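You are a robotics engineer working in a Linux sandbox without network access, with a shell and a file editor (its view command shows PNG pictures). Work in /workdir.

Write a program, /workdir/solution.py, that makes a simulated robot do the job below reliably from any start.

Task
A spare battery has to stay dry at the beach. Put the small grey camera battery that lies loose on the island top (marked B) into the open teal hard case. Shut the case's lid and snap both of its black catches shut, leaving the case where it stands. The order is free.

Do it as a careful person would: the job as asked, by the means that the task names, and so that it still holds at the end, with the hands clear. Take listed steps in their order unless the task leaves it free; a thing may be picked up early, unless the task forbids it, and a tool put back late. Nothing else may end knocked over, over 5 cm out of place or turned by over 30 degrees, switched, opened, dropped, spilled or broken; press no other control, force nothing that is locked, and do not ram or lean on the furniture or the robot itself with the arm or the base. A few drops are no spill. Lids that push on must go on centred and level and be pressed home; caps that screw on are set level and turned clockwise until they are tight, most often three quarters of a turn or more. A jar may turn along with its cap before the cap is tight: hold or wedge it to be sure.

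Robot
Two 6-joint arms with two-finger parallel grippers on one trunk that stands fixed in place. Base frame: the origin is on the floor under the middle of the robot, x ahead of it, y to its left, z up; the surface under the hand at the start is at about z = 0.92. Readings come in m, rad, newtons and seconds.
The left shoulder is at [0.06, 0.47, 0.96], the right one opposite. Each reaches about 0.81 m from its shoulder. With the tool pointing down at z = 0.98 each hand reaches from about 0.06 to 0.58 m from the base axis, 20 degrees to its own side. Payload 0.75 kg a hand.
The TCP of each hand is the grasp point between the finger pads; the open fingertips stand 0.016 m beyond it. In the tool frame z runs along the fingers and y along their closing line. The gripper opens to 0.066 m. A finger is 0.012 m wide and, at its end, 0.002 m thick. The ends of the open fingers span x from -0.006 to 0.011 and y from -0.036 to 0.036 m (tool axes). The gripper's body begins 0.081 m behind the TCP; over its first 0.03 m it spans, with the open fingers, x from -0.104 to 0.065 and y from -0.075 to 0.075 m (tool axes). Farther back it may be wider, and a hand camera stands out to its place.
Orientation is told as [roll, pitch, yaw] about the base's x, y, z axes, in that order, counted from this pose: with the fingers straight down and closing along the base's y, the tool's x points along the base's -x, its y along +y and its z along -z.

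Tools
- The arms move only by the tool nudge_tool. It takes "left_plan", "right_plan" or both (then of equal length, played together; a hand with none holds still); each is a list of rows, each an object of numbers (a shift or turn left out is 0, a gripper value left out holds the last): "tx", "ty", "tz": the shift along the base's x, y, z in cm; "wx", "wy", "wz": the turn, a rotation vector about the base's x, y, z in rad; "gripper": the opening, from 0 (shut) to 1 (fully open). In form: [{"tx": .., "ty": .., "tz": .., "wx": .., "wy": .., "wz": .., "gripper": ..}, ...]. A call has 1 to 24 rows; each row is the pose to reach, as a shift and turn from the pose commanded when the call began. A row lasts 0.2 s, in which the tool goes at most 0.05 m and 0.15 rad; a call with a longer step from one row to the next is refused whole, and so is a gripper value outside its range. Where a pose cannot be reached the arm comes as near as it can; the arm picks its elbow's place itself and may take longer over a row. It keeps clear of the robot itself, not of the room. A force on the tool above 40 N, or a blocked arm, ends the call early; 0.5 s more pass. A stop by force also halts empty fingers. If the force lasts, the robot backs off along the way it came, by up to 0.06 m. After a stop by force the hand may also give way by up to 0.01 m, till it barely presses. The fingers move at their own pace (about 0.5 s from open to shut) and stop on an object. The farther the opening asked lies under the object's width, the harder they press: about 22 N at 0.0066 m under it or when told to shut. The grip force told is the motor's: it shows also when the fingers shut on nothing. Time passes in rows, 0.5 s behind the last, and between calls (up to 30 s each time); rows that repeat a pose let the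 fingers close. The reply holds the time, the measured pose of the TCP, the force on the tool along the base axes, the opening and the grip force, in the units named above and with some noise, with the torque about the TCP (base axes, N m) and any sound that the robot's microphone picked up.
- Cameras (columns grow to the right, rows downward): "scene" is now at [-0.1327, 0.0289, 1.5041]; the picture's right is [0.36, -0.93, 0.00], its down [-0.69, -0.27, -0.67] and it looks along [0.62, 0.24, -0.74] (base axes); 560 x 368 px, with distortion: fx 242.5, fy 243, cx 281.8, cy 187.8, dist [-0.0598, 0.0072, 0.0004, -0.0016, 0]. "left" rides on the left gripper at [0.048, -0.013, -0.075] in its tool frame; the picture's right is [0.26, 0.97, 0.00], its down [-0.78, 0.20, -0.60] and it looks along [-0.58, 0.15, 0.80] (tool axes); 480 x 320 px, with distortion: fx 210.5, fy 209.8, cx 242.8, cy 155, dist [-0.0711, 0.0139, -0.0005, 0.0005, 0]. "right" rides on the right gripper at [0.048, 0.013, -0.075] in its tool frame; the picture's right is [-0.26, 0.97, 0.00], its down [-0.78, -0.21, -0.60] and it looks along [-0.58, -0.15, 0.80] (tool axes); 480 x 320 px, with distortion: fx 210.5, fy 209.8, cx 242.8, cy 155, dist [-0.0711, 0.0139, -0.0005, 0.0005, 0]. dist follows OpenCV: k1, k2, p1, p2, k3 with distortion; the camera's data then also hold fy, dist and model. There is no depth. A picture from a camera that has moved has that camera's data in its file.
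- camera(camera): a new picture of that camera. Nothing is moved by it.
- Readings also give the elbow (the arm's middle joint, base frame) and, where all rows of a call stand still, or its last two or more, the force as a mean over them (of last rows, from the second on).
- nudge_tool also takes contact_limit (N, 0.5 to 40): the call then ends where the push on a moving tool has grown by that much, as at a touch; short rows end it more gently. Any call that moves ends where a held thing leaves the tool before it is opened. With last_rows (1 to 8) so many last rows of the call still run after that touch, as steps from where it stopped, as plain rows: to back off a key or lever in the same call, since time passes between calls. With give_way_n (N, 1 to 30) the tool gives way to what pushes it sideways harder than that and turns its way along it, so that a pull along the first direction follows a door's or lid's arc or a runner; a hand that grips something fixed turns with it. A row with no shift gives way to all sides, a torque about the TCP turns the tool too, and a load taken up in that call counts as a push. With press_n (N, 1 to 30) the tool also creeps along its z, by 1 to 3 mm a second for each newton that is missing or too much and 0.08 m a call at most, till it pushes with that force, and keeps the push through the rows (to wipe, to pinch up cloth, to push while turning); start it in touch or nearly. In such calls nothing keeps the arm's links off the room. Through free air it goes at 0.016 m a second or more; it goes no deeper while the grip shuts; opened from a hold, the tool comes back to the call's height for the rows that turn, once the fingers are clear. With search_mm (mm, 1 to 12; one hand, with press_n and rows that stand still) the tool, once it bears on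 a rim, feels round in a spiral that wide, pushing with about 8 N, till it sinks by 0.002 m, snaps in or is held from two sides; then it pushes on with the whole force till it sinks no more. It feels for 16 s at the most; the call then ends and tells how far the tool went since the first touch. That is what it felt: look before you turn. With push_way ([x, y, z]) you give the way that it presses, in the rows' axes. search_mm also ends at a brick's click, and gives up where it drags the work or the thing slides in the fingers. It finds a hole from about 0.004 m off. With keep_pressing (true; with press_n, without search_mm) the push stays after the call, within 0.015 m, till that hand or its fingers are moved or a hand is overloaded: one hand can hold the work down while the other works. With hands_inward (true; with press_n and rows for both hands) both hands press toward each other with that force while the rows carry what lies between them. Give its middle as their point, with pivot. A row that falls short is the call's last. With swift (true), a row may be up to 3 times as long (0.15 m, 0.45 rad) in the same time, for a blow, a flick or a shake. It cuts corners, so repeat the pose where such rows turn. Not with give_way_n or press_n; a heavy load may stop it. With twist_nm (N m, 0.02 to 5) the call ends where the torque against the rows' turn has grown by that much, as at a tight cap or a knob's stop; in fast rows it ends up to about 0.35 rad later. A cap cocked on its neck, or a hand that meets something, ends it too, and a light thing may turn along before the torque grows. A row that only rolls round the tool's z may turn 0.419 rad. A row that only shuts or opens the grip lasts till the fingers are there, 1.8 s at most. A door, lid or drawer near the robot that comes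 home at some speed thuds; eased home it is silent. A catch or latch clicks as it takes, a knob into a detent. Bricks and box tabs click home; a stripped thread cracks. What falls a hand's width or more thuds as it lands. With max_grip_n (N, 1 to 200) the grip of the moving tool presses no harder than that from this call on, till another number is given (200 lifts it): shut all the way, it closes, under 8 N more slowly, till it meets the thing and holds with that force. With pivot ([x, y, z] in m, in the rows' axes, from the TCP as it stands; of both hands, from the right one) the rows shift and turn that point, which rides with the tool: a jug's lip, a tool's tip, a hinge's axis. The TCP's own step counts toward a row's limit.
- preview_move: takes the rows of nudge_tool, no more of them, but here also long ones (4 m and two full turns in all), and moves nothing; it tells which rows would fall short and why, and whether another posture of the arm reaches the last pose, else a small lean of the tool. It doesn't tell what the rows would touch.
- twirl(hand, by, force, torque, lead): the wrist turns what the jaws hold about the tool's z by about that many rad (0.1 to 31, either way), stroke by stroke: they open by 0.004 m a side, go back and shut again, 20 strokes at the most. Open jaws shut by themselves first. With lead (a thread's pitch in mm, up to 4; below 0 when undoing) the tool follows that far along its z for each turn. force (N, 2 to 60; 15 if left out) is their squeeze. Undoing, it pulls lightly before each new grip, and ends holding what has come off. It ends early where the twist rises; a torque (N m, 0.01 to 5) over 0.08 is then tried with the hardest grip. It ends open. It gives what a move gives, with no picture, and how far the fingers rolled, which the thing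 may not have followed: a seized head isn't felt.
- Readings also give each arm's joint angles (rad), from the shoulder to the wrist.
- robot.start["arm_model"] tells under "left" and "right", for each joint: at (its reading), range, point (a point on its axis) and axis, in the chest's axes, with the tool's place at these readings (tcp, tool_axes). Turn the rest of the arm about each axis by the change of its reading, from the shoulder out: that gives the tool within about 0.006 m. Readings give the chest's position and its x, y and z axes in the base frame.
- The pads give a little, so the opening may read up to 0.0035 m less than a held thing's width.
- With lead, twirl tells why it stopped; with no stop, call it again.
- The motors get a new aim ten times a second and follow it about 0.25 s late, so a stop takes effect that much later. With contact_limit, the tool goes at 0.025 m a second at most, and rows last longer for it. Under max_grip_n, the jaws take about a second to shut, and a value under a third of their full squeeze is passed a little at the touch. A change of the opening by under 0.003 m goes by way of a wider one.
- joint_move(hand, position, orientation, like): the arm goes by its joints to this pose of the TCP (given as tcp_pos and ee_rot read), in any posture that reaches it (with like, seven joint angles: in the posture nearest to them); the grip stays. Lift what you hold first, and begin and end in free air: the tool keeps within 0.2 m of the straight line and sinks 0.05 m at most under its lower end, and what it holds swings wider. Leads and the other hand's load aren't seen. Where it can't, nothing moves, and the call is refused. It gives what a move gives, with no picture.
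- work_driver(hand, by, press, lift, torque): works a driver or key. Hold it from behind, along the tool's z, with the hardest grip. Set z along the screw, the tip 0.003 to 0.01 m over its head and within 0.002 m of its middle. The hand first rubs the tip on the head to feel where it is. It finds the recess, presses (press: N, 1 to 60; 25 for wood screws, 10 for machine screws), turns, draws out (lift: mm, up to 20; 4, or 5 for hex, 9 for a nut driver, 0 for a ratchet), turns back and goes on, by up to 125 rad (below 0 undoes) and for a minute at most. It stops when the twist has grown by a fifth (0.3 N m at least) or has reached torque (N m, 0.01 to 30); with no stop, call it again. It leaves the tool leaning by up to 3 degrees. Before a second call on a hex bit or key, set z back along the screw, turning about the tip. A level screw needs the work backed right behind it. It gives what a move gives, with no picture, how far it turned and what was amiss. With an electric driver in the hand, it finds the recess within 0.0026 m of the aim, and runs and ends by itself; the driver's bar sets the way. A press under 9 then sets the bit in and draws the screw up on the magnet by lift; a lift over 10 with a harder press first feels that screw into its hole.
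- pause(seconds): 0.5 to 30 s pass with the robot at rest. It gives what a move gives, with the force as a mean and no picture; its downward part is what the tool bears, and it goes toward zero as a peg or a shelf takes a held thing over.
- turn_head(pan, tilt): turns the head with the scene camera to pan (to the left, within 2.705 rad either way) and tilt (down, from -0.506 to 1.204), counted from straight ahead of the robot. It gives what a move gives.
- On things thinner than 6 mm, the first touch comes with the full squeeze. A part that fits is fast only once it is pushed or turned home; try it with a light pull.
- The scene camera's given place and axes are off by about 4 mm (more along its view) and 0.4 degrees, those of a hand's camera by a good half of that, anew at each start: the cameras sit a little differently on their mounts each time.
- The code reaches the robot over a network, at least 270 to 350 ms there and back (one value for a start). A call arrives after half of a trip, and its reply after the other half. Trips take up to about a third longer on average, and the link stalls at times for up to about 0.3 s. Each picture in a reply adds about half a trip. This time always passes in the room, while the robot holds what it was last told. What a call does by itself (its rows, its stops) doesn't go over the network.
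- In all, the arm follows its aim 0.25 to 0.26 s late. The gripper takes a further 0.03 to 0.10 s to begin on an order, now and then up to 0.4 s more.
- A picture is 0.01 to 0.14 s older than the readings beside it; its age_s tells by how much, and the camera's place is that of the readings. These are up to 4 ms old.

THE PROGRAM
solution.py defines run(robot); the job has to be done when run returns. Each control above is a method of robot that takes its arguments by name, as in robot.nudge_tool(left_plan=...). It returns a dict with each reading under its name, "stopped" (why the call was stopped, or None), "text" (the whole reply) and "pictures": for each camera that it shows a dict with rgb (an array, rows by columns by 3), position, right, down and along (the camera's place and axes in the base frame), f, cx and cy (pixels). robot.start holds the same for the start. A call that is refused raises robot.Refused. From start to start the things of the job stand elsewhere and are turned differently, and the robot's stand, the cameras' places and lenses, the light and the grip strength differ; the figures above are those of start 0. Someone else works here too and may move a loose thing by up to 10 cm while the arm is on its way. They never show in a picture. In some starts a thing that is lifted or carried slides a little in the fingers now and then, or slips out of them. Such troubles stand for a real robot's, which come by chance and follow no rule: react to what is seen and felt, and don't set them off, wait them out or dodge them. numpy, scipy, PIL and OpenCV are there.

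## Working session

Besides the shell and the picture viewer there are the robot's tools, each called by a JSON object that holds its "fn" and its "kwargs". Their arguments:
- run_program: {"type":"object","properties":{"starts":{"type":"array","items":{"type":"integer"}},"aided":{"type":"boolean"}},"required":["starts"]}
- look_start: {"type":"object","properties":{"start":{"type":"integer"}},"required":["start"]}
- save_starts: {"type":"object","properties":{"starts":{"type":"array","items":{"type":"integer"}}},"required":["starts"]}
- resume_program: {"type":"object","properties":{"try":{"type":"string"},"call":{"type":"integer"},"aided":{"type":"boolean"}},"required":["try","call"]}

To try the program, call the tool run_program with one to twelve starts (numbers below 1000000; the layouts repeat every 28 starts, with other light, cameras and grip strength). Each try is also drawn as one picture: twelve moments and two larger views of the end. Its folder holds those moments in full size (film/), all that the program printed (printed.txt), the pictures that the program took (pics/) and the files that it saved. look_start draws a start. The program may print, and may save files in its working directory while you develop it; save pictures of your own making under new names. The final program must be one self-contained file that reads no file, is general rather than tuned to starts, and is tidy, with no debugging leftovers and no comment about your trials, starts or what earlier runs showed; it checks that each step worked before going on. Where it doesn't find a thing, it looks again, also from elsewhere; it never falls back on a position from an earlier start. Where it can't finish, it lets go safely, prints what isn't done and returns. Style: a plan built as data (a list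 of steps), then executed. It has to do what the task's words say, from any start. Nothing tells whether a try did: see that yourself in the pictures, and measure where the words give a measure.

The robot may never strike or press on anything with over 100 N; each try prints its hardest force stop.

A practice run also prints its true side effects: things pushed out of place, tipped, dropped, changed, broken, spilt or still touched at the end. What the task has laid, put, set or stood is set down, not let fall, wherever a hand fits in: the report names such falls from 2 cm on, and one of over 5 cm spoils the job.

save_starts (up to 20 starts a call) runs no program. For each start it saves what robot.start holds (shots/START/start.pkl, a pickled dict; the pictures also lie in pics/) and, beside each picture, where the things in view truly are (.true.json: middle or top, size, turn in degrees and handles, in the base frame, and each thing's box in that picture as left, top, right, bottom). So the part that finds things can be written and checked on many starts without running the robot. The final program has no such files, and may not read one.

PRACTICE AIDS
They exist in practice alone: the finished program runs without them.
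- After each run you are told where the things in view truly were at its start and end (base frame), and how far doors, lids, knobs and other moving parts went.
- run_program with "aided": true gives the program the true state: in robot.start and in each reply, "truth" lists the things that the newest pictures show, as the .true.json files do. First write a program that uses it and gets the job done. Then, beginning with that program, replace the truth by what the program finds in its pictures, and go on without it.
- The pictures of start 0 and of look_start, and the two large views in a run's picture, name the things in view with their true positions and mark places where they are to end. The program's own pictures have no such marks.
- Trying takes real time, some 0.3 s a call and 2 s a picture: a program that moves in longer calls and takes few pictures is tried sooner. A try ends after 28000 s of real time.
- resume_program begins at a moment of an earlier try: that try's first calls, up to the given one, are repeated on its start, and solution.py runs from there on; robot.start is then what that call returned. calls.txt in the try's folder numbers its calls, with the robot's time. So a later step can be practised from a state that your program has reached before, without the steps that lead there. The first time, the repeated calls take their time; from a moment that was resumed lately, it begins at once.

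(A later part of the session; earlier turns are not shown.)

View /workdir/dev/sheet0.png

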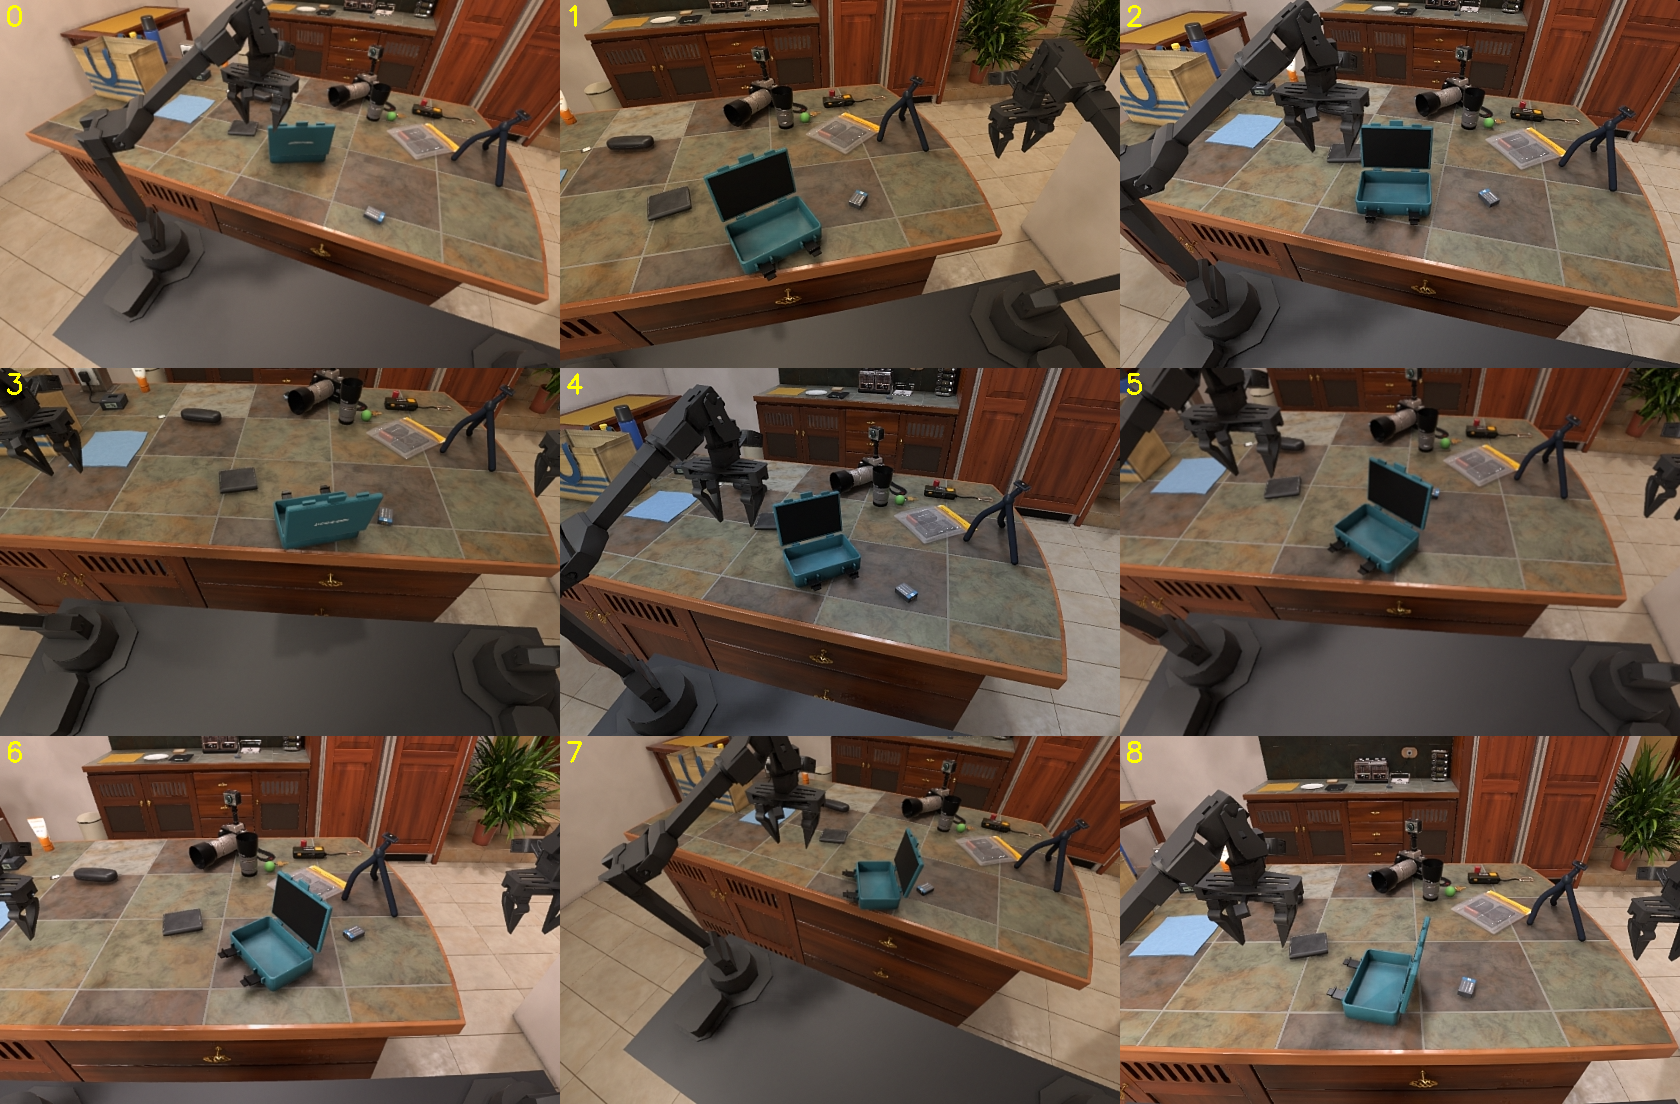

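View /workdir/dev/sheet1.png

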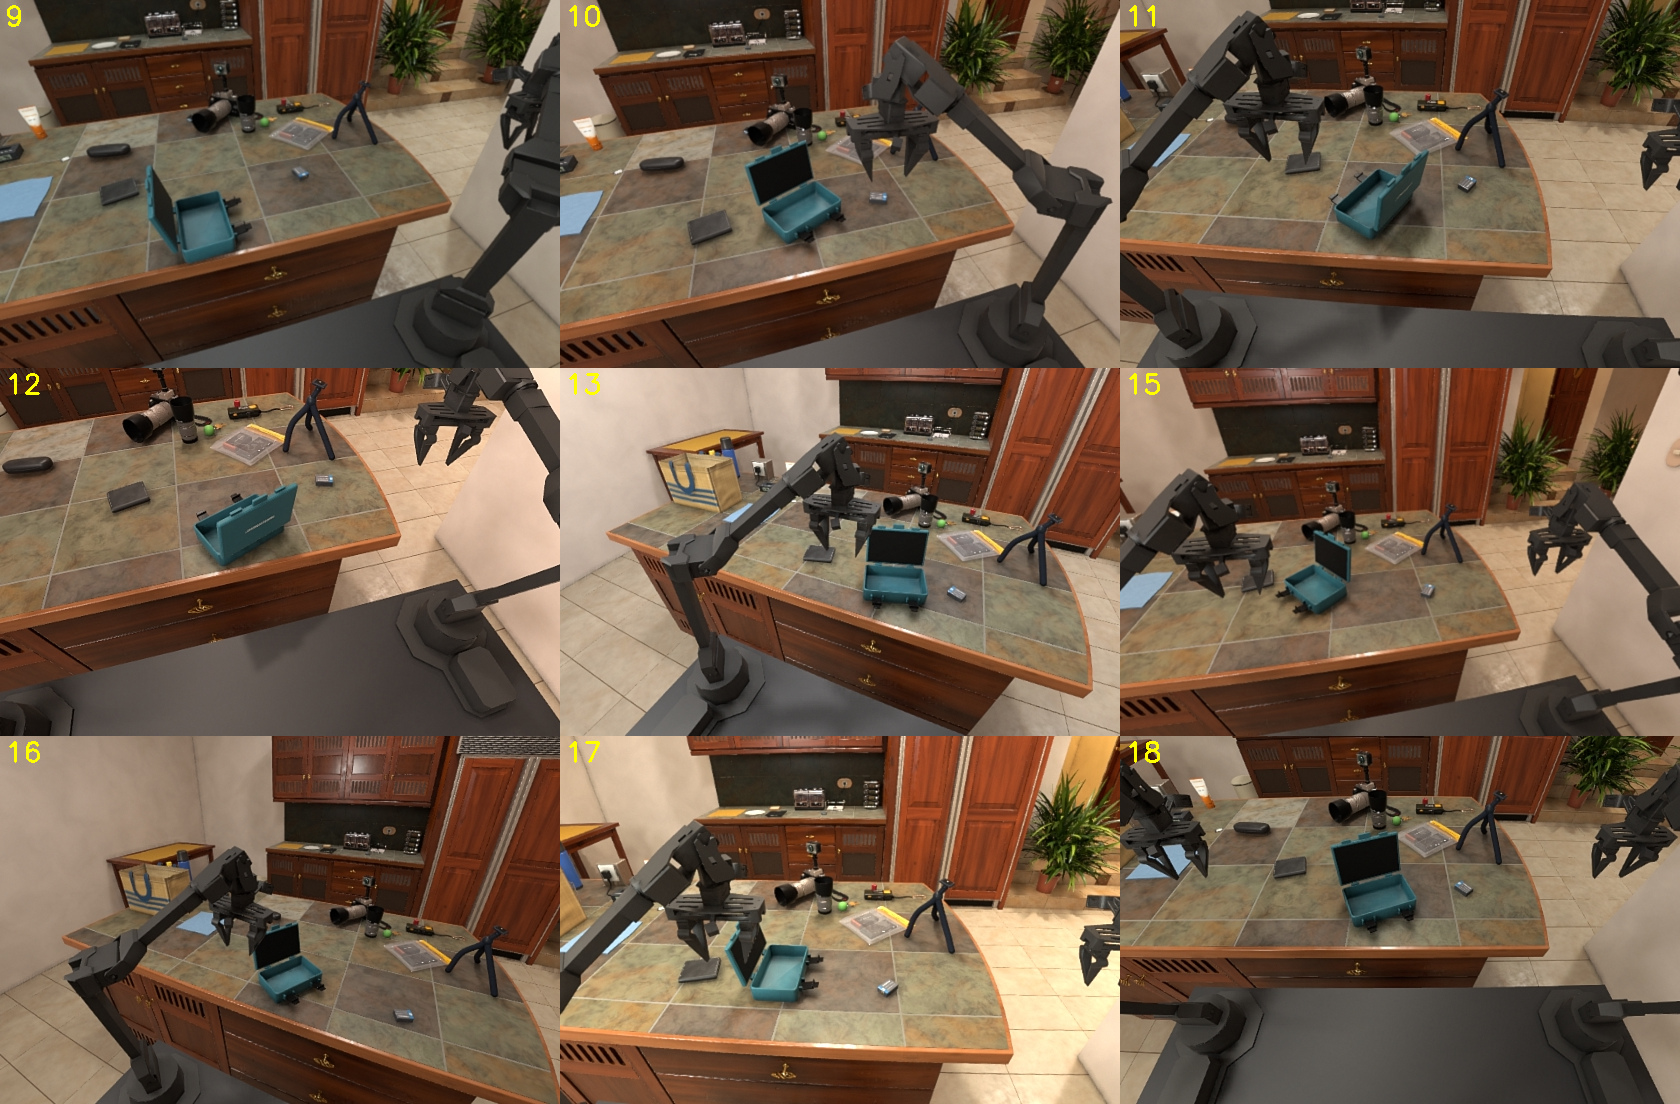

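View /workdir/dev/sheet2.png

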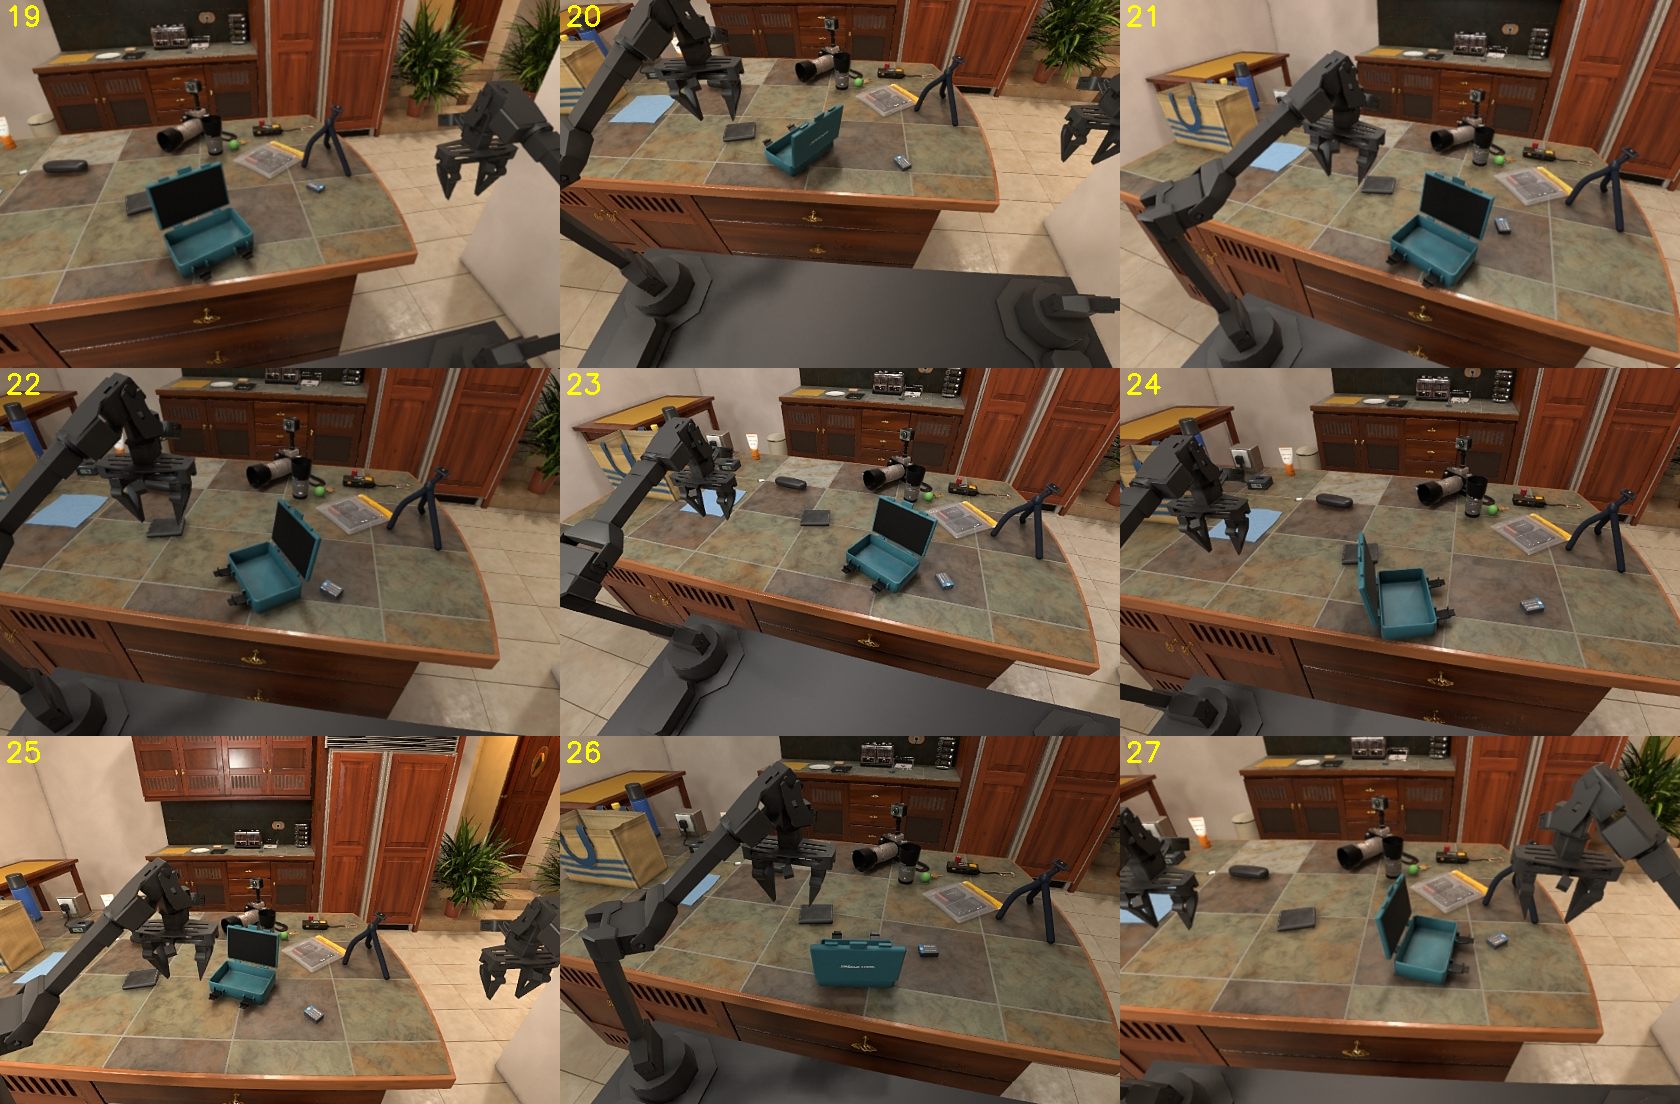

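```bash
cd /workdir; cat > dev/lib0.py <<'E'
import numpy as np, cv2, pickle, time
from scipy.spatial.transform import Rotation as Rot
np.set_printoptions(precision=4, suppress=True, linewidth=160)
R0=np.diag([-1.,1,-1])
def rpy2R(r): return Rot.from_euler('xyz',r).as_matrix()@R0
def R2rpy(R): return Rot.from_matrix(R@R0).as_euler('xyz')
def rv(v): return Rot.from_rotvec(v).as_matrix()
def logR(R): return Rot.from_matrix(R).as_rotvec()
def toolR(az,tilt,roll=0.):
    "fingers lean toward azimuth az by tilt; roll about tool z"
    return rv([0,0,az])@rv([0,-tilt,0])@R0@rv([0,0,roll])
SH={'left':np.array([.06,.47,.96]),'right':np.array([.06,-.47,.96])}
class Bot:
    def __init__(s,robot):
        s.r=robot; s.last=robot.start; s.log=[]; s.truth={}
        s.take(robot.start,'start')
        s.cmd={h:s.pose(h) for h in SH}
    def take(s,rep,what):
        if 'left_tcp_pos' in rep: s.last=rep
        s.log.append((what,rep))
        tr=rep.get('truth')
        if tr:
            if isinstance(tr,dict): tr=tr.get('things',[])
            for t in tr: s.truth[t['name']]=t
        return rep
    def pose(s,h): return np.array(s.last[h+'_tcp_pos']),rpy2R(s.last[h+'_ee_rot'])
    def rows(s,h,way,step=.04,turn=.12,grip=None):
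        p0,Ra=s.cmd[h]; out=[]; p,R=p0,Ra
        for q,Q in way:
            w=logR(Q@R.T); n=max(1,int(np.ceil(max(np.linalg.norm(q-p)/step,np.linalg.norm(w)/turn))))
            for i in range(1,n+1): out.append((p+(q-p)*i/n,rv(w*i/n)@R))
            p,R=q,Q
        return out
    def go(s,h,way,step=.04,turn=.12,grip=None,hold=0,**kw):
        rows=s.rows(h,way,step,turn); rows+= [rows[-1]]*hold
        while rows:
            part,rows=rows[:24],rows[24:]
            p0,Ra=s.cmd[h]; plan=[]
            for p,R in part:
                d=(p-p0)*100; w=logR(R@Ra.T)
                row=dict(tx=d[0],ty=d[1],tz=d[2],wx=w[0],wy=w[1],wz=w[2])
                if grip is not None: row['gripper']=grip
                plan.append({k:float(v) for k,v in row.items()})
            rep=s.take(s.r.nudge_tool(**{h+'_plan':plan},**kw),'nudge '+h)
            s.cmd[h]=part[-1]
            if rep['stopped']:
                print('STOPPED',rep['stopped']); s.cmd[h]=s.pose(h); return rep
        return rep
    def jm(s,h,p,R,**kw):
        rep=s.take(s.r.joint_move(hand=h,position=[float(x) for x in p],orientation=[float(x) for x in R2rpy(R)],**kw),'jm '+h)
        s.cmd[h]=(np.array(p),R); return rep
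    def cam(s,c): return s.take(s.r.camera(camera=c),'cam '+c)
    def err(s,h):
        p,R=s.pose(h); q,Q=s.cmd[h]
        return 'err mm %s deg %s F %s'%(np.round((p-q)*1000,1),np.round(np.degrees(logR(R@Q.T)),1),s.last[h+'_contact_force'])
    def save(s):
        pickle.dump(s.log,open('log.pkl','wb'))
E
cat > dev/e1.py <<'E'
def run(robot):
    b=Bot(robot)
    try:
        print(robot.start.get('truth'))
        c=np.array([0.346,0.05,0.945])
        def azi(h,p): d=p-SH[h]; return np.arctan2(d[1],d[0])
        p=np.array([.25,.2,1.12]); R=toolR(azi('left',c),0)
        r=b.go('left',[(p,R)]); print(r['text']); print(r.keys(), r['pictures'].keys()); print(b.err('left'))
        r=b.cam('left'); print(r['text']); print(r.keys()); print(r.get('truth'))
        p=np.array([.22,.11,1.02]); R=toolR(-0.5,0)
        r=b.go('left',[(p+[0,0,.08],R),(p,R)]); print(b.err('left')); b.cam('left')
        p=np.array([.19,-.05,1.10]); R=toolR(0.9,0.2)
        r=b.jm('right',p,R); print(r['text']); print(b.err('right')); b.cam('right')
        b.cam('scene')
        print(robot.preview_move(left_plan=[dict(tx=30,ty=-20)])['text'])
        r=robot.turn_head(pan=0.2,tilt=1.0); print(r['text'],r['pictures'].keys())
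    finally: b.save()
E
cat dev/lib0.py dev/e1.py > solution.py
```

```text
(no output)
```

{"fn": "run_program", "kwargs": {"starts": [1], "aided": true}}

```text
start 1: the program ran to its end; ended at 12 s after 9 calls; force stops 0; side effects: none; picture: runs/004_start1/film.png
truly, at the start (base frame, m): camera battery middle [0.436, -0.179, 0.929], turned 140.0 degrees; hard case middle [0.346, 0.05, 0.945], turned -69.0 degrees; hard case lid middle [0.433, 0.084, 1.037], turned to 100.4 degrees (shut 0.0, open 120.0); left case catch middle [0.245, 0.069, 0.948], turned to 80.0 degrees (shut 0.0, open 80.0); right case catch middle [0.285, -0.033, 0.948], turned to 80.0 degrees (shut 0.0, open 80.0); wallet middle [0.528, 0.34, 0.929], turned -76.0 degrees; tripod leg middle [0.64, -0.457, 0.95], turned to -0.0 degrees (shut -60.0, open 60.0); tripod leg middle [0.672, -0.442, 0.996], turned to -0.0 degrees (shut -60.0, open 60.0); tripod leg middle [0.705, -0.426, 1.042], turned to -0.0 degrees (shut -60.0, open 60.0); tripod head middle [0.722, -0.434, 1.132], turned to 12.0 degrees (shut -45.0, open 45.0); flexible tripod middle [0.73, -0.422, 1.096], turned -90.0 degrees
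truly, at the end (base frame, m): camera battery middle [0.436, -0.179, 0.929], turned 140.0 degrees; hard case middle [0.346, 0.05, 0.945], turned -69.0 degrees; hard case lid middle [0.433, 0.084, 1.037], turned to 100.4 degrees (shut 0.0, open 120.0); left case catch middle [0.245, 0.069, 0.948], turned to 80.0 degrees (shut 0.0, open 80.0); right case catch middle [0.285, -0.033, 0.948], turned to 80.0 degrees (shut 0.0, open 80.0); wallet middle [0.528, 0.34, 0.929], turned -76.0 degrees; island top drawer middle [0.476, 0.047, 0.719], slid to 0.0 (shut 0.0, open 0.38)
truly, parts that move: hard case lid turns from 0 (shut) to 120 (open) degrees: 100.4 at the start, 100.4 to 100.4 on the way, 100.4 at the end; left case catch turns from 0 (shut) to 80 (open) degrees: 80 at the start, 80 to 80 on the way, 80 at the end; right case catch turns from 0 (shut) to 80 (open) degrees: 80 at the start, 80 to 80 on the way, 80 at the end; tripod leg turns from -60 (shut) to 60 (open) degrees: -0 at the start, -0 to -0 on the way, -0 at the end; tripod leg turns from -60 (shut) to 60 (open) degrees: -0 at the start, -0 to -0 on the way, -0 at the end; tripod leg turns from -60 (shut) to 60 (open) degrees: -0 at the start, -0 to -0 on the way, -0 at the end; tripod head turns from -45 (shut) to 45 (open) degrees: 12 at the start, 12 to 12 on the way, 12 at the end; island top drawer slides from 0 (shut) to 380 (open) mm: 0 at the start, 0 to 0 on the way, 0 at the end
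, {'name': 'tripod leg', 'centre': [0.672, -0.442, 0.996], 'moves': 'turns', 'axis': [0.71, 0.33, -0.62], 'pivot': [0.692, -0.432, 1.024], 'now': -0.0, 'shut_open': [-60.0, 60.0]}, {'name': 'tripod leg', 'centre': [0.705, -0.426, 1.042], 'moves': 'turns', 'axis': [0.42, -0.91, 0.0], 'pivot': [0.725, -0.418, 1.07], 'now': -0.0, 'shut_open': [-60.0, 60.0]}, {'name': 'tripod head', 'centre': [0.722, -0.434, 1.132], 'handles': [[0.709, -0.424, 1.134]], 'moves': 'turns', 'axis': [0.77, -0.64, 0.0], 'pivot': [0.724, -0.432, 1.116], 'now': 12.0, 'shut_open': [-45.0, 45.0]}, {'name': 'flexible tripod', 'centre': [0.73, -0.422, 1.096], 'size': [0.048, 0.037, 0.071], 'yaw': -90.0, 'tilt': 0, 'foot_top_z': [1.061, 1.132]}]
err mm [-0.2 -0.3  2.5] deg [ 0.2 -0.3 -0.2] F [1.3, -1.1, 5.9]
time: 8.4
left_tcp_pos: [0.2195, 0.1097, 1.019]
left_ee_rot: [0.005, -0.003, -0.503]
left_contact_force: [1.9, -4.0, 7.0]
left_moment: [0.32, 0.19, -0.01]
left_grip_width: 0.0657
left_grip_force: 0.1
left_joint angles: [1.157, 0.122, 0.0, 1.553, -0.005, 1.466, 0.654]
left_elbow: [0.0986, 0.3839, 1.2487]
right_tcp_pos: [0.1903, -0.0529, 1.0945]
right_ee_rot: [-0.003, -0.182, 0.897]
right_contact_force: [-3.6, -17.0, -8.9]
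right_moment: [-0.18, 0.12, -0.02]
right_grip_width: 0.0662
right_grip_force: 0.1
right_joint angles: [1.302, 0.164, 0.0, 1.257, -0.073, 1.557, 0.4]
right_elbow: [0.0864, -0.3666, 1.2466]
chest position: [-0.0, 0.0001, 0.96]
chest axes: [[1.0, 0.0, 0.0], [0.0, 1.0, 0.0], [0.0, 0.0, 1.0]]
head pan, tilt: [-0.213, 0.749]
err mm [ 0.3 -2.9 -5.5] deg [-0.9  0.5 -0.2] F [-3.6, -17.0, -8.9]
left hand would fall short: row 1 (row 1: the arm is stretched; short by 0.186 m and 0.0 rad; no clear posture reaches the last pose from here)
time: 11.5
left_tcp_pos: [0.2194, 0.1101, 1.0182]
left_ee_rot: [0.007, -0.002, -0.502]
left_contact_force: [1.7, -3.2, 3.3]
left_moment: [0.26, 0.17, 0.02]
left_grip_width: 0.0657
left_grip_force: 0.1
left_joint angles: [1.157, 0.124, 0.0, 1.557, -0.005, 1.466, 0.654]
left_elbow: [0.0986, 0.3839, 1.2487]
right_tcp_pos: [0.1899, -0.0515, 1.0946]
right_ee_rot: [-0.005, -0.183, 0.901]
right_contact_force: [-0.7, -5.9, -1.0]
right_moment: [-0.35, 0.17, -0.01]
right_grip_width: 0.0662
right_grip_force: 0.2
right_joint angles: [1.304, 0.166, 0.0, 1.253, -0.077, 1.555, 0.4]
right_elbow: [0.0883, -0.3637, 1.2462]
chest position: [-0.0, 0.0001, 0.96]
chest axes: [[1.0, 0.0, 0.0], [0.0, 1.0, 0.0], [0.0, 0.0, 1.0]]
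head pan, tilt: [0.201, 1.0] dict_keys([])
```

```bash
cd /workdir; ls runs/004_start1 runs/004_start1/*/; cat runs/004_start1/calls.txt | cut -c1-200; cut -c1-220 runs/004_start1/printed.txt | grep -v "^chest\|elbow\|right_\|grip" | head -40; ls
```

```text
runs/004_start1:
calls.txt
film
film.png
log.pkl
pics
printed.txt
solution.py

runs/004_start1/film/:
00_0s.png
01_0s.png
02_5s.png
03_5s.png
04_5s.png
05_5s.png
06_9s.png
07_9s.png
08_9s.png
09_9s.png
10_12s.png
11_12s.png

runs/004_start1/pics/:
000_left.json
000_left.png
000_right.json
000_right.png
000_scene.json
000_scene.png
002_left.json
002_left.png
005_left.json
005_left.png
007_right.json
007_right.png
008_scene.json
008_scene.png
1 2.5 s nudge_tool
2 2.8 s camera
3 5.3 s nudge_tool
4 5.7 s camera
5 8.4 s joint_move
6 8.8 s camera
7 9.3 s camera
8 9.8 s preview_move
9 11.5 s turn_head
[{'name': 'camera battery', 'centre': [0.436, -0.179, 0.929], 'size': [0.052, 0.036, 0.018], 'yaw': 140.0, 'tilt': 0, 'foot_top_z': [0.92, 0.938]}, {'name': 'hard case', 'centre': [0.346, 0.05, 0.945], 'size': [0.2, 0.14
time: 2.5
left_tcp_pos: [0.2475, 0.2013, 1.1193]
left_ee_rot: [0.002, 0.01, -0.964]
left_contact_force: [-6.5, 9.8, -7.7]
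left_moment: [0.36, 0.14, 0.07]
left_joint angles: [0.962, -0.08, 0.0, 1.466, -0.002, 1.768, -0.003]
left joints allow a turn about the tool's z of: [2.967, -2.967]
head pan, tilt: [-0.213, 0.749]
err mm [-2.5  1.3 -0.7] deg [0.5 0.2 0.5] F [-6.5, 9.8, -7.7]
taken
dict_keys(['stopped', 'text', 'taken', 'truth', 'pictures'])
[{'name': 'camera battery', 'centre': [0.436, -0.179, 0.929], 'size': [0.052, 0.036, 0.018], 'yaw': 140.0, 'tilt': 0, 'foot_top_z': [0.92, 0.938]}, {'name': 'hard case', 'centre': [0.346, 0.05, 0.945], 'size': [0.2, 0.14
err mm [-0.2 -0.3  2.5] deg [ 0.2 -0.3 -0.2] F [1.3, -1.1, 5.9]
time: 8.4
left_tcp_pos: [0.2195, 0.1097, 1.019]
left_ee_rot: [0.005, -0.003, -0.503]
left_contact_force: [1.9, -4.0, 7.0]
left_moment: [0.32, 0.19, -0.01]
left_joint angles: [1.157, 0.122, 0.0, 1.553, -0.005, 1.466, 0.654]
head pan, tilt: [-0.213, 0.749]
err mm [ 0.3 -2.9 -5.5] deg [-0.9  0.5 -0.2] F [-3.6, -17.0, -8.9]
left hand would fall short: row 1 (row 1: the arm is stretched; short by 0.186 m and 0.0 rad; no clear posture reaches the last pose from here)
time: 11.5
left_tcp_pos: [0.2194, 0.1101, 1.0182]
left_ee_rot: [0.007, -0.002, -0.502]
left_contact_force: [1.7, -3.2, 3.3]
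left_moment: [0.26, 0.17, 0.02]
left_joint angles: [1.157, 0.124, 0.0, 1.557, -0.005, 1.466, 0.654]
head pan, tilt: [0.201, 1.0] dict_keys([])
dev
pics
runs
shots
solution.py
start0
```

View /workdir/runs/004_start1/film.png

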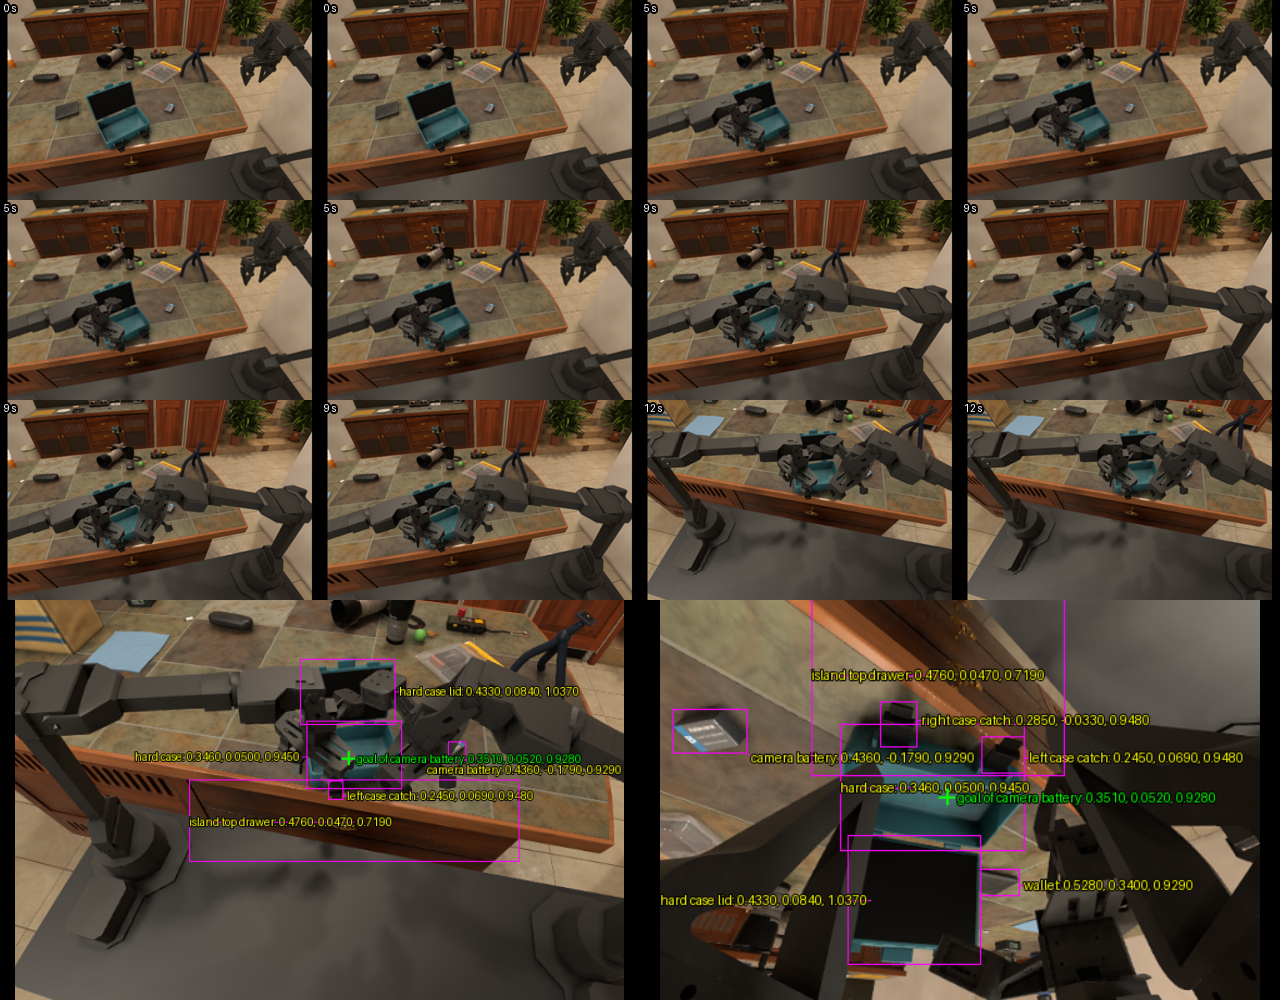

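```bash
cd /workdir; cat > dev/mont.py <<'E'
import sys,cv2,numpy as np
def prep(im,gamma=0.65): return (255*(im/255.)**gamma).astype(np.uint8)
def mont(ims,cols,out,scale=1):
    ims=[cv2.resize(i,None,fx=scale,fy=scale,interpolation=cv2.INTER_CUBIC) for i in ims]
    H=max(i.shape[0] for i in ims);W=max(i.shape[1] for i in ims)
    ims=[cv2.copyMakeBorder(i,0,H-i.shape[0],0,W-i.shape[1],0) for i in ims]
    while len(ims)%cols: ims.append(ims[0]*0)
    cv2.imwrite(out,np.vstack([np.hstack(ims[i:i+cols]) for i in range(0,len(ims),cols)]))
if __name__=='__main__':
    cols=int(sys.argv[1]);sc=float(sys.argv[2])
    ims=[]
    for f in sys.argv[3:]:
        im=prep(cv2.imread(f)); cv2.putText(im,f.split('/')[-1][:-4],(3,12),0,0.4,(0,255,255),1); ims.append(im)
    mont(ims,cols,'/workdir/dev/m.png',sc)
E
python3 dev/mont.py 2 1.7 runs/004_start1/pics/00{2,5,7,8}_*.png
```

```text
(no output)
```

View /workdir/dev/m.png

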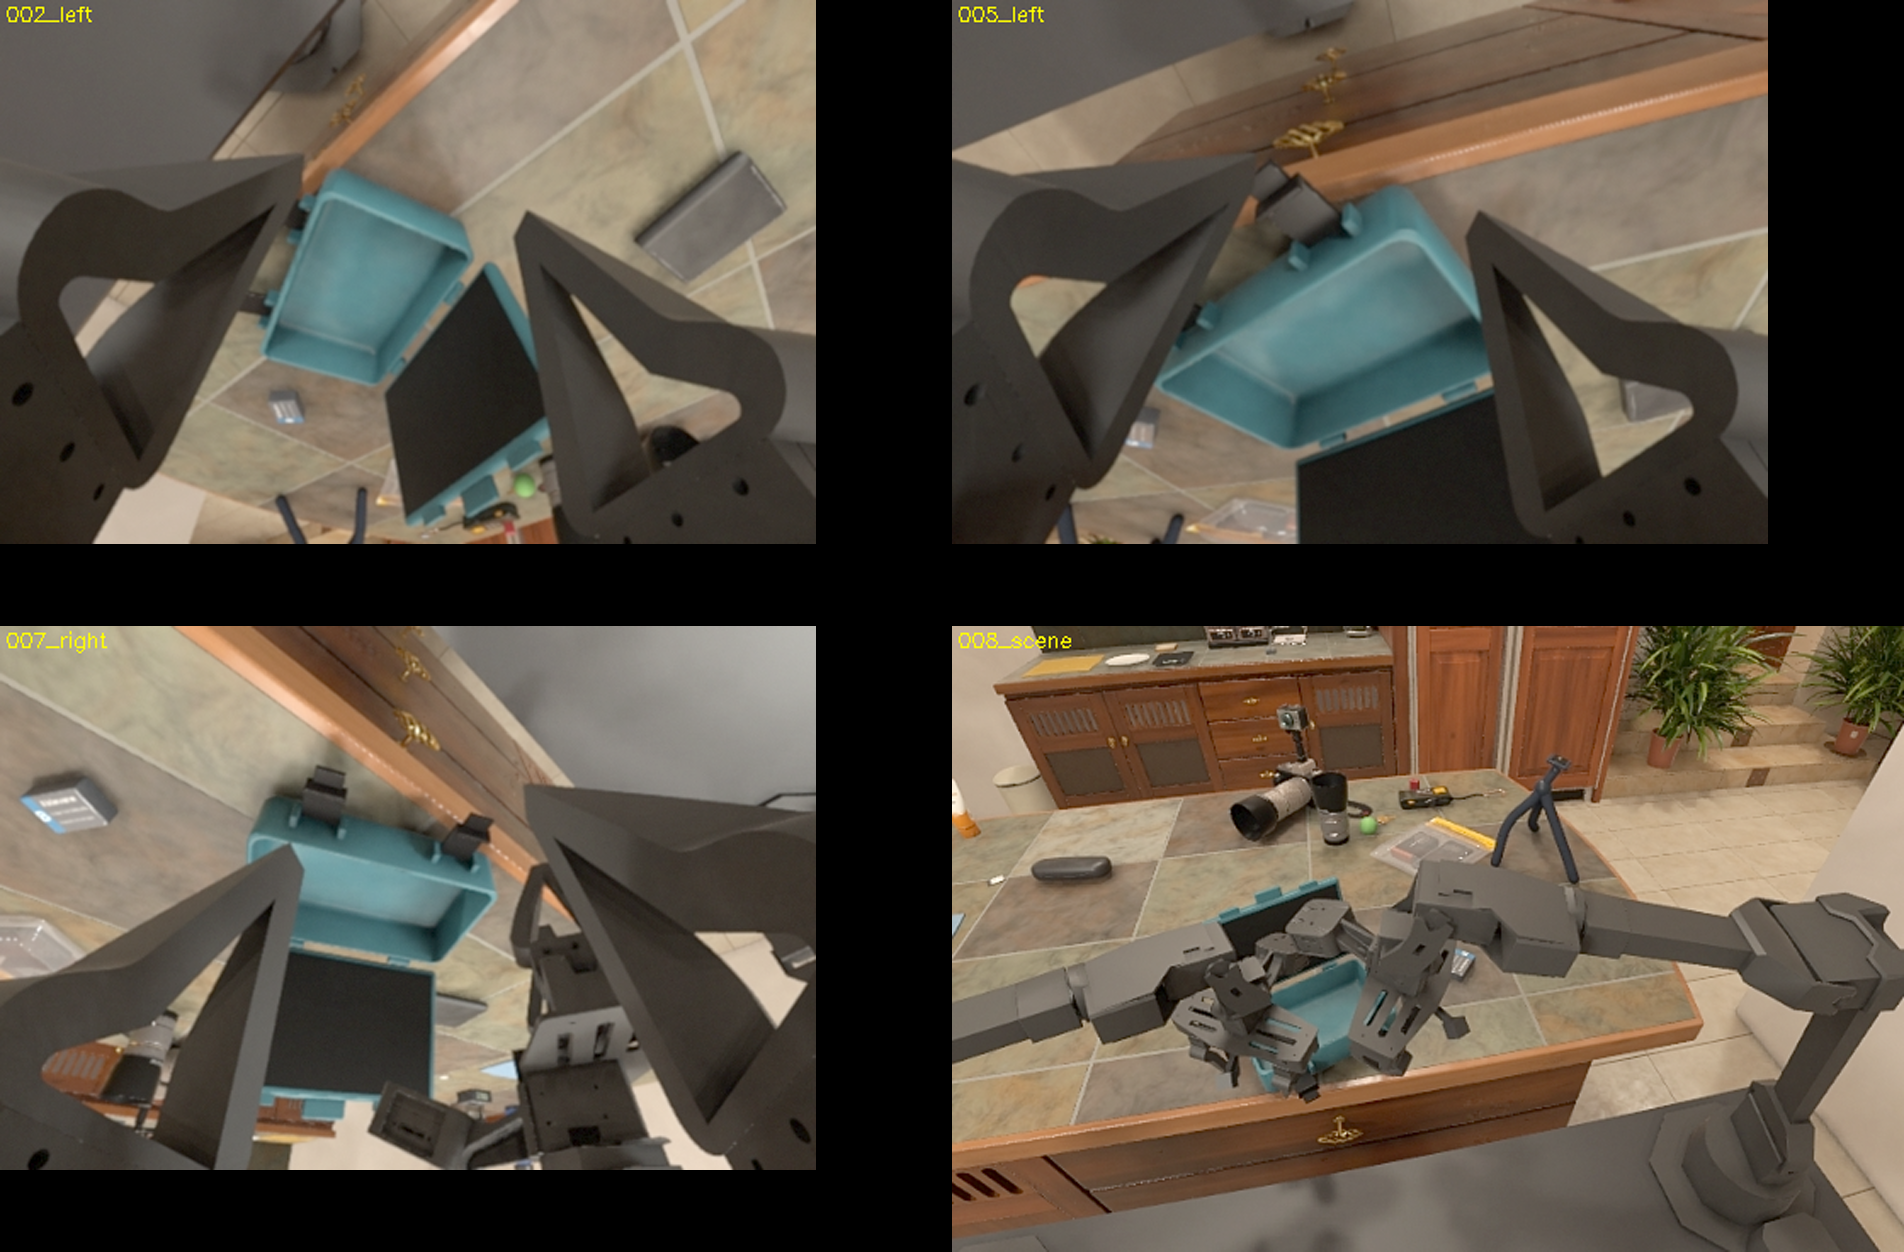

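```bash
cd /workdir; cat >> dev/lib0.py <<'E'
L1,L2,L3,EOFF=0.3059,0.3,0.1997,0.196
def Rz(a): c,s=np.cos(a),np.sin(a); return np.array([[c,-s,0],[s,c,0],[0,0,1]])
def Ry(a): c,s=np.cos(a),np.sin(a); return np.array([[c,0,s],[0,1,0],[-s,0,c]])
def Rx(a): c,s=np.cos(a),np.sin(a); return np.array([[1,0,0],[0,c,-s],[0,s,c]])
def fk(h,q):
    m=-1 if h=='left' else 1
    q1,q2,_,q4,q5,q6,q7=q
    A=Rz(m*q1); e=SH[h]+A@Ry(q2+EOFF)@[0,0,L1]; w=e+A@Ry(q2+q4)@[0,0,L2]
    R=A@Ry(q2+q4)@Rz(m*q5)@Ry(q6)@Rz(m*q7)
    return w+R[:,2]*L3,R
def ik(h,p,R,flip=False):
    m=-1 if h=='left' else 1
    d=p-R[:,2]*L3-SH[h]; a=np.arctan2(d[1],d[0]); D=np.linalg.norm(d)
    c=(D*D-L1*L1-L2*L2)/(2*L1*L2)
    if c>1: return None
    b=np.arccos(c); u=np.arctan2(np.hypot(d[0],d[1]),d[2])-np.arctan2(L2*np.sin(b),L1+L2*np.cos(b))
    W=(Rz(a)@Ry(u+b)).T@R
    q6=np.arccos(np.clip(W[2,2],-1,1)); s=-1 if flip else 1
    q5=np.arctan2(s*W[1,2],s*W[0,2]); q7=np.arctan2(s*W[2,1],-s*W[2,0])
    return np.array([m*a,u-EOFF,0,b+EOFF,m*q5,s*q6,m*q7])
CAMP={'left':np.array([.048,-.013,-.075]),'right':np.array([.048,.013,-.075])}
E
cat > /tmp/t.py <<'E'
exec(open('dev/lib0.py').read())
import os
for s in range(28):
    if s==14: continue
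    d=pickle.load(open(f'shots/{s}/start.pkl','rb'))
    o=[]
    for c in ['left','right','scene']:
        g=cv2.cvtColor(d['pictures'][c]['rgb'],cv2.COLOR_RGB2GRAY).astype(np.float32)
        m1=np.hypot(cv2.Sobel(g,-1,1,0),cv2.Sobel(g,-1,0,1)); g2=cv2.GaussianBlur(g,(0,0),1.5); m2=np.hypot(cv2.Sobel(g2,-1,1,0),cv2.Sobel(g2,-1,0,1))
        o.append(round(float(np.percentile(m1,99.5)/np.percentile(m2,99.5)),2))
    h='left';p=np.array(d[h+'_tcp_pos']);R=rpy2R(d[h+'_ee_rot']);P=d['pictures'][h]
    C=np.array([P['right'],P['down'],P['along']]).T
    print(s,o,[round(d['pictures'][c]['f']) for c in ['left','right','scene']],np.abs(ik(h,p,R)-d[h+'_joint angles']).max().round(3),R.T@(P['position']-p),(R.T@C)[:,2])
E
python3 /tmp/t.py
```

```text
0 [1.83, 1.46, 1.94] [210, 210, 242] 0.002 [ 0.0477 -0.0123 -0.0762] [-0.5793  0.1539  0.8004]
1 [1.66, 1.66, 2.11] [210, 210, 298] 0.002 [ 0.0479 -0.013  -0.0761] [-0.5778  0.1507  0.8021]
2 [1.88, 1.63, 2.17] [210, 210, 288] 0.002 [ 0.0475 -0.0124 -0.076 ] [-0.575   0.1509  0.8041]
3 [1.72, 1.68, 2.01] [210, 210, 290] 0.002 [ 0.0473 -0.0128 -0.0761] [-0.5767  0.152   0.8028]
4 [1.7, 1.76, 2.18] [210, 210, 307] 0.002 [ 0.0474 -0.0124 -0.0762] [-0.5771  0.1515  0.8025]
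5 [1.7, 1.75, 1.79] [210, 210, 282] 0.002 [ 0.0479 -0.0128 -0.0759] [-0.5777  0.1537  0.8016]
6 [1.48, 1.63, 2.05] [210, 210, 318] 0.002 [ 0.0476 -0.012  -0.0764] [-0.5775  0.1525  0.8021]
7 [1.71, 1.65, 2.0] [210, 210, 245] 0.002 [ 0.0478 -0.0128 -0.0762] [-0.5758  0.152   0.8032]
8 [1.72, 1.47, 2.16] [210, 210, 310] 0.001 [ 0.0478 -0.0129 -0.076 ] [-0.5753  0.1518  0.8038]
9 [1.97, 1.57, 1.84] [210, 210, 293] 0.001 [ 0.0473 -0.013  -0.0763] [-0.5772  0.1534  0.8021]
10 [1.89, 1.73, 1.92] [210, 210, 288] 0.002 [ 0.048  -0.0129 -0.076 ] [-0.5781  0.1521  0.8016]
11 [1.57, 1.48, 2.03] [210, 210, 286] 0.004 [ 0.0473 -0.0126 -0.0758] [-0.5775  0.1542  0.8017]
12 [2.0, 1.98, 1.94] [210, 210, 299] 0.002 [ 0.0478 -0.0129 -0.0756] [-0.5765  0.1517  0.8029]
13 [1.71, 1.55, 2.1] [210, 210, 255] 0.002 [ 0.0479 -0.013  -0.0762] [-0.5755  0.1544  0.8031]
15 [2.0, 1.68, 1.89] [210, 210, 250] 0.003 [ 0.0475 -0.0121 -0.0762] [-0.5752  0.1536  0.8035]
16 [1.85, 1.67, 2.1] [210, 210, 243] 0.002 [ 0.0474 -0.0126 -0.0765] [-0.5769  0.1514  0.8027]
17 [1.66, 1.64, 1.98] [210, 210, 294] 0.002 [ 0.0474 -0.0127 -0.0759] [-0.5769  0.1525  0.8024]
18 [1.7, 1.51, 2.08] [210, 210, 252] 0.003 [ 0.0478 -0.0126 -0.0768] [-0.5758  0.153   0.8032]
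19 [1.93, 1.76, 1.81] [210, 210, 309] 0.003 [ 0.0473 -0.0126 -0.0762] [-0.576   0.1536  0.8028]
20 [1.75, 1.87, 2.0] [210, 210, 258] 0.001 [ 0.0481 -0.0126 -0.0761] [-0.5762  0.153   0.8028]
21 [1.77, 1.82, 1.87] [210, 210, 296] 0.002 [ 0.0479 -0.013  -0.0763] [-0.5757  0.1547  0.803 ]
22 [1.89, 1.93, 1.93] [210, 210, 308] 0.002 [ 0.048  -0.0124 -0.0762] [-0.5758  0.1534  0.803 ]
23 [1.91, 1.82, 2.21] [210, 210, 258] 0.001 [ 0.0479 -0.0128 -0.0761] [-0.5783  0.1523  0.8014]
24 [1.79, 1.46, 2.13] [210, 210, 306] 0.002 [ 0.048  -0.0121 -0.0759] [-0.5769  0.1514  0.8026]
25 [1.56, 1.69, 2.27] [210, 210, 256] 0.002 [ 0.0479 -0.0128 -0.0764] [-0.5774  0.1536  0.8019]
26 [1.74, 1.7, 2.27] [210, 210, 290] 0.001 [ 0.0481 -0.0127 -0.0761] [-0.5751  0.1528  0.8037]
27 [1.95, 1.77, 1.84] [210, 210, 308] 0.002 [ 0.0472 -0.0129 -0.076 ] [-0.5752  0.1535  0.8034]
```

```bash
cd /workdir; cat >> dev/lib0.py <<'E'
CAMR={'left':np.array([[0.26,0.97,0.0],[-0.78,0.20,-0.60],[-0.5766,0.1528,0.8026]]).T,'right':np.array([[-0.26,0.97,0.0],[-0.78,-0.21,-0.60],[-0.5766,-0.1528,0.8026]]).T}
for _h in CAMR:
    _u,_s,_v=np.linalg.svd(CAMR[_h]); CAMR[_h]=_u@_v
def okq(q,m=0.08):
    return q is not None and -1.8+m<q[1]<1.2217-m and 0.35<q[3]<3.0 and abs(q[4])<3.05-m and -1.83+m<q[5]<2.199-m and abs(q[6])<3.05-m
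def aim_px(h,R,T,d,uv):
    ray=np.array([(uv[0]-242.8)/210.5,(uv[1]-155)/210,1]); ray=R@CAMR[h]@ray/np.linalg.norm(ray)
    return T-d*ray-R@CAMP[h]
E
cat > dev/e2.py <<'E'
def run(robot):
    b=Bot(robot)
    try:
        C=np.array([0.457,0.146,0.92]); F=Rz(np.radians(126))
        h='left'
        robot.turn_head(pan=0.0,tilt=0.25)
        Rb=toolR(-np.pi/2,np.pi/2)
        b.go(h,[(np.array([.25,.15,1.38]),toolR(-np.pi/2,np.pi/4)),(np.array([.2,-.06,1.45]),Rb)]); print(b.err(h)); b.cam('scene')
        b.go(h,[(np.array([.2,-.06,1.45]),Rb@Rz(np.pi/2))],hold=2); b.cam('scene')
        b.go(h,[(np.array([.2,-.06,1.45]),Rb@Rz(np.pi/2))],grip=0,hold=2); b.cam('scene'); b.cam('left')
        b.go(h,[(np.array([.2,-.06,1.45]),Rb),(np.array([.2,-.06,1.45]),Rb@Rz(-np.pi/2))],hold=2); b.cam('scene')
        b.go(h,[(np.array([.2,-.06,1.45]),Rb)],hold=2); b.cam('scene')
        b.go(h,[(np.array([.25,.15,1.38]),toolR(-np.pi/2,np.pi/4)),(np.array([.3,.3,1.2]),toolR(-0.7,0))],grip=1)
        robot.turn_head(pan=0.15,tilt=0.8)
        def view(h,R,T,d,uv=(240,90),up=0.08):
            p=aim_px(h,R,C+F@T,d,uv); q=ik(h,p,R)
            print(h,p,q,okq(q))
            if not okq(q): return
            p0,Ra=b.cmd[h]; top=max(p0[2],p[2],1.0)+up
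            b.go(h,[(np.r_[p0[:2],top],Ra),(np.r_[p[:2],top],R),(p,R)],hold=2); b.cam(h); print(b.err(h))
        a=np.radians(126-180)
        view(h,toolR(a,0.0),[0.03,0,.04],.27,(240,80))
        view(h,toolR(a,0.5),[0.04,0,.04],.27,(240,70))
        view(h,toolR(a,0.9),[0.06,0,.04],.25,(240,70))
        view(h,toolR(a,0.3),[0.09,0.055,.03],.14,(240,70),0.02)
        view(h,toolR(a,-0.2),[0.09,0.055,.03],.14,(240,70),0.02)
        view(h,toolR(a,0.8),[0.09,0.055,.03],.14,(240,70),0.02)
        view(h,toolR(a+1.0,0.7),[0.09,0.055,.03],.14,(240,70))
        view(h,toolR(a+1.4,0.8),[0.09,0.055,.03],.14,(240,70),0.02)
        view(h,toolR(a+1.3,0.6),[0.0,0.055,.08],.3,(240,90),0.02)
        view(h,toolR(a,0.6),[-0.08,0,.18],.2,(240,70),0.1)
        view(h,toolR(a,0.1),[-0.08,0,.18],.2,(240,70),0.05)
        b.go(h,[(np.array([.25,.45,1.25]),toolR(0,0))])
        h='right'
        b.go(h,[(np.array([.3,-.3,1.22]),toolR(0.8,0))])
        view(h,toolR(1.2,0.3),[-0.08,0,.08],.36,(240,80),0.02)
        view(h,toolR(1.2,0.8),[-0.08,0,.08],.36,(240,80),0.02)
        Bt=F.T@(np.array([0.448,-0.04,0.929])-C)
        view(h,toolR(0.85,0.3),Bt,.2,(240,80),0.02)
        view(h,toolR(0.85,0.3),Bt,.14,(240,80),0.0)
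    finally: b.save()
E
cat dev/lib0.py dev/e2.py > solution.py
```

```text
(no output)
```

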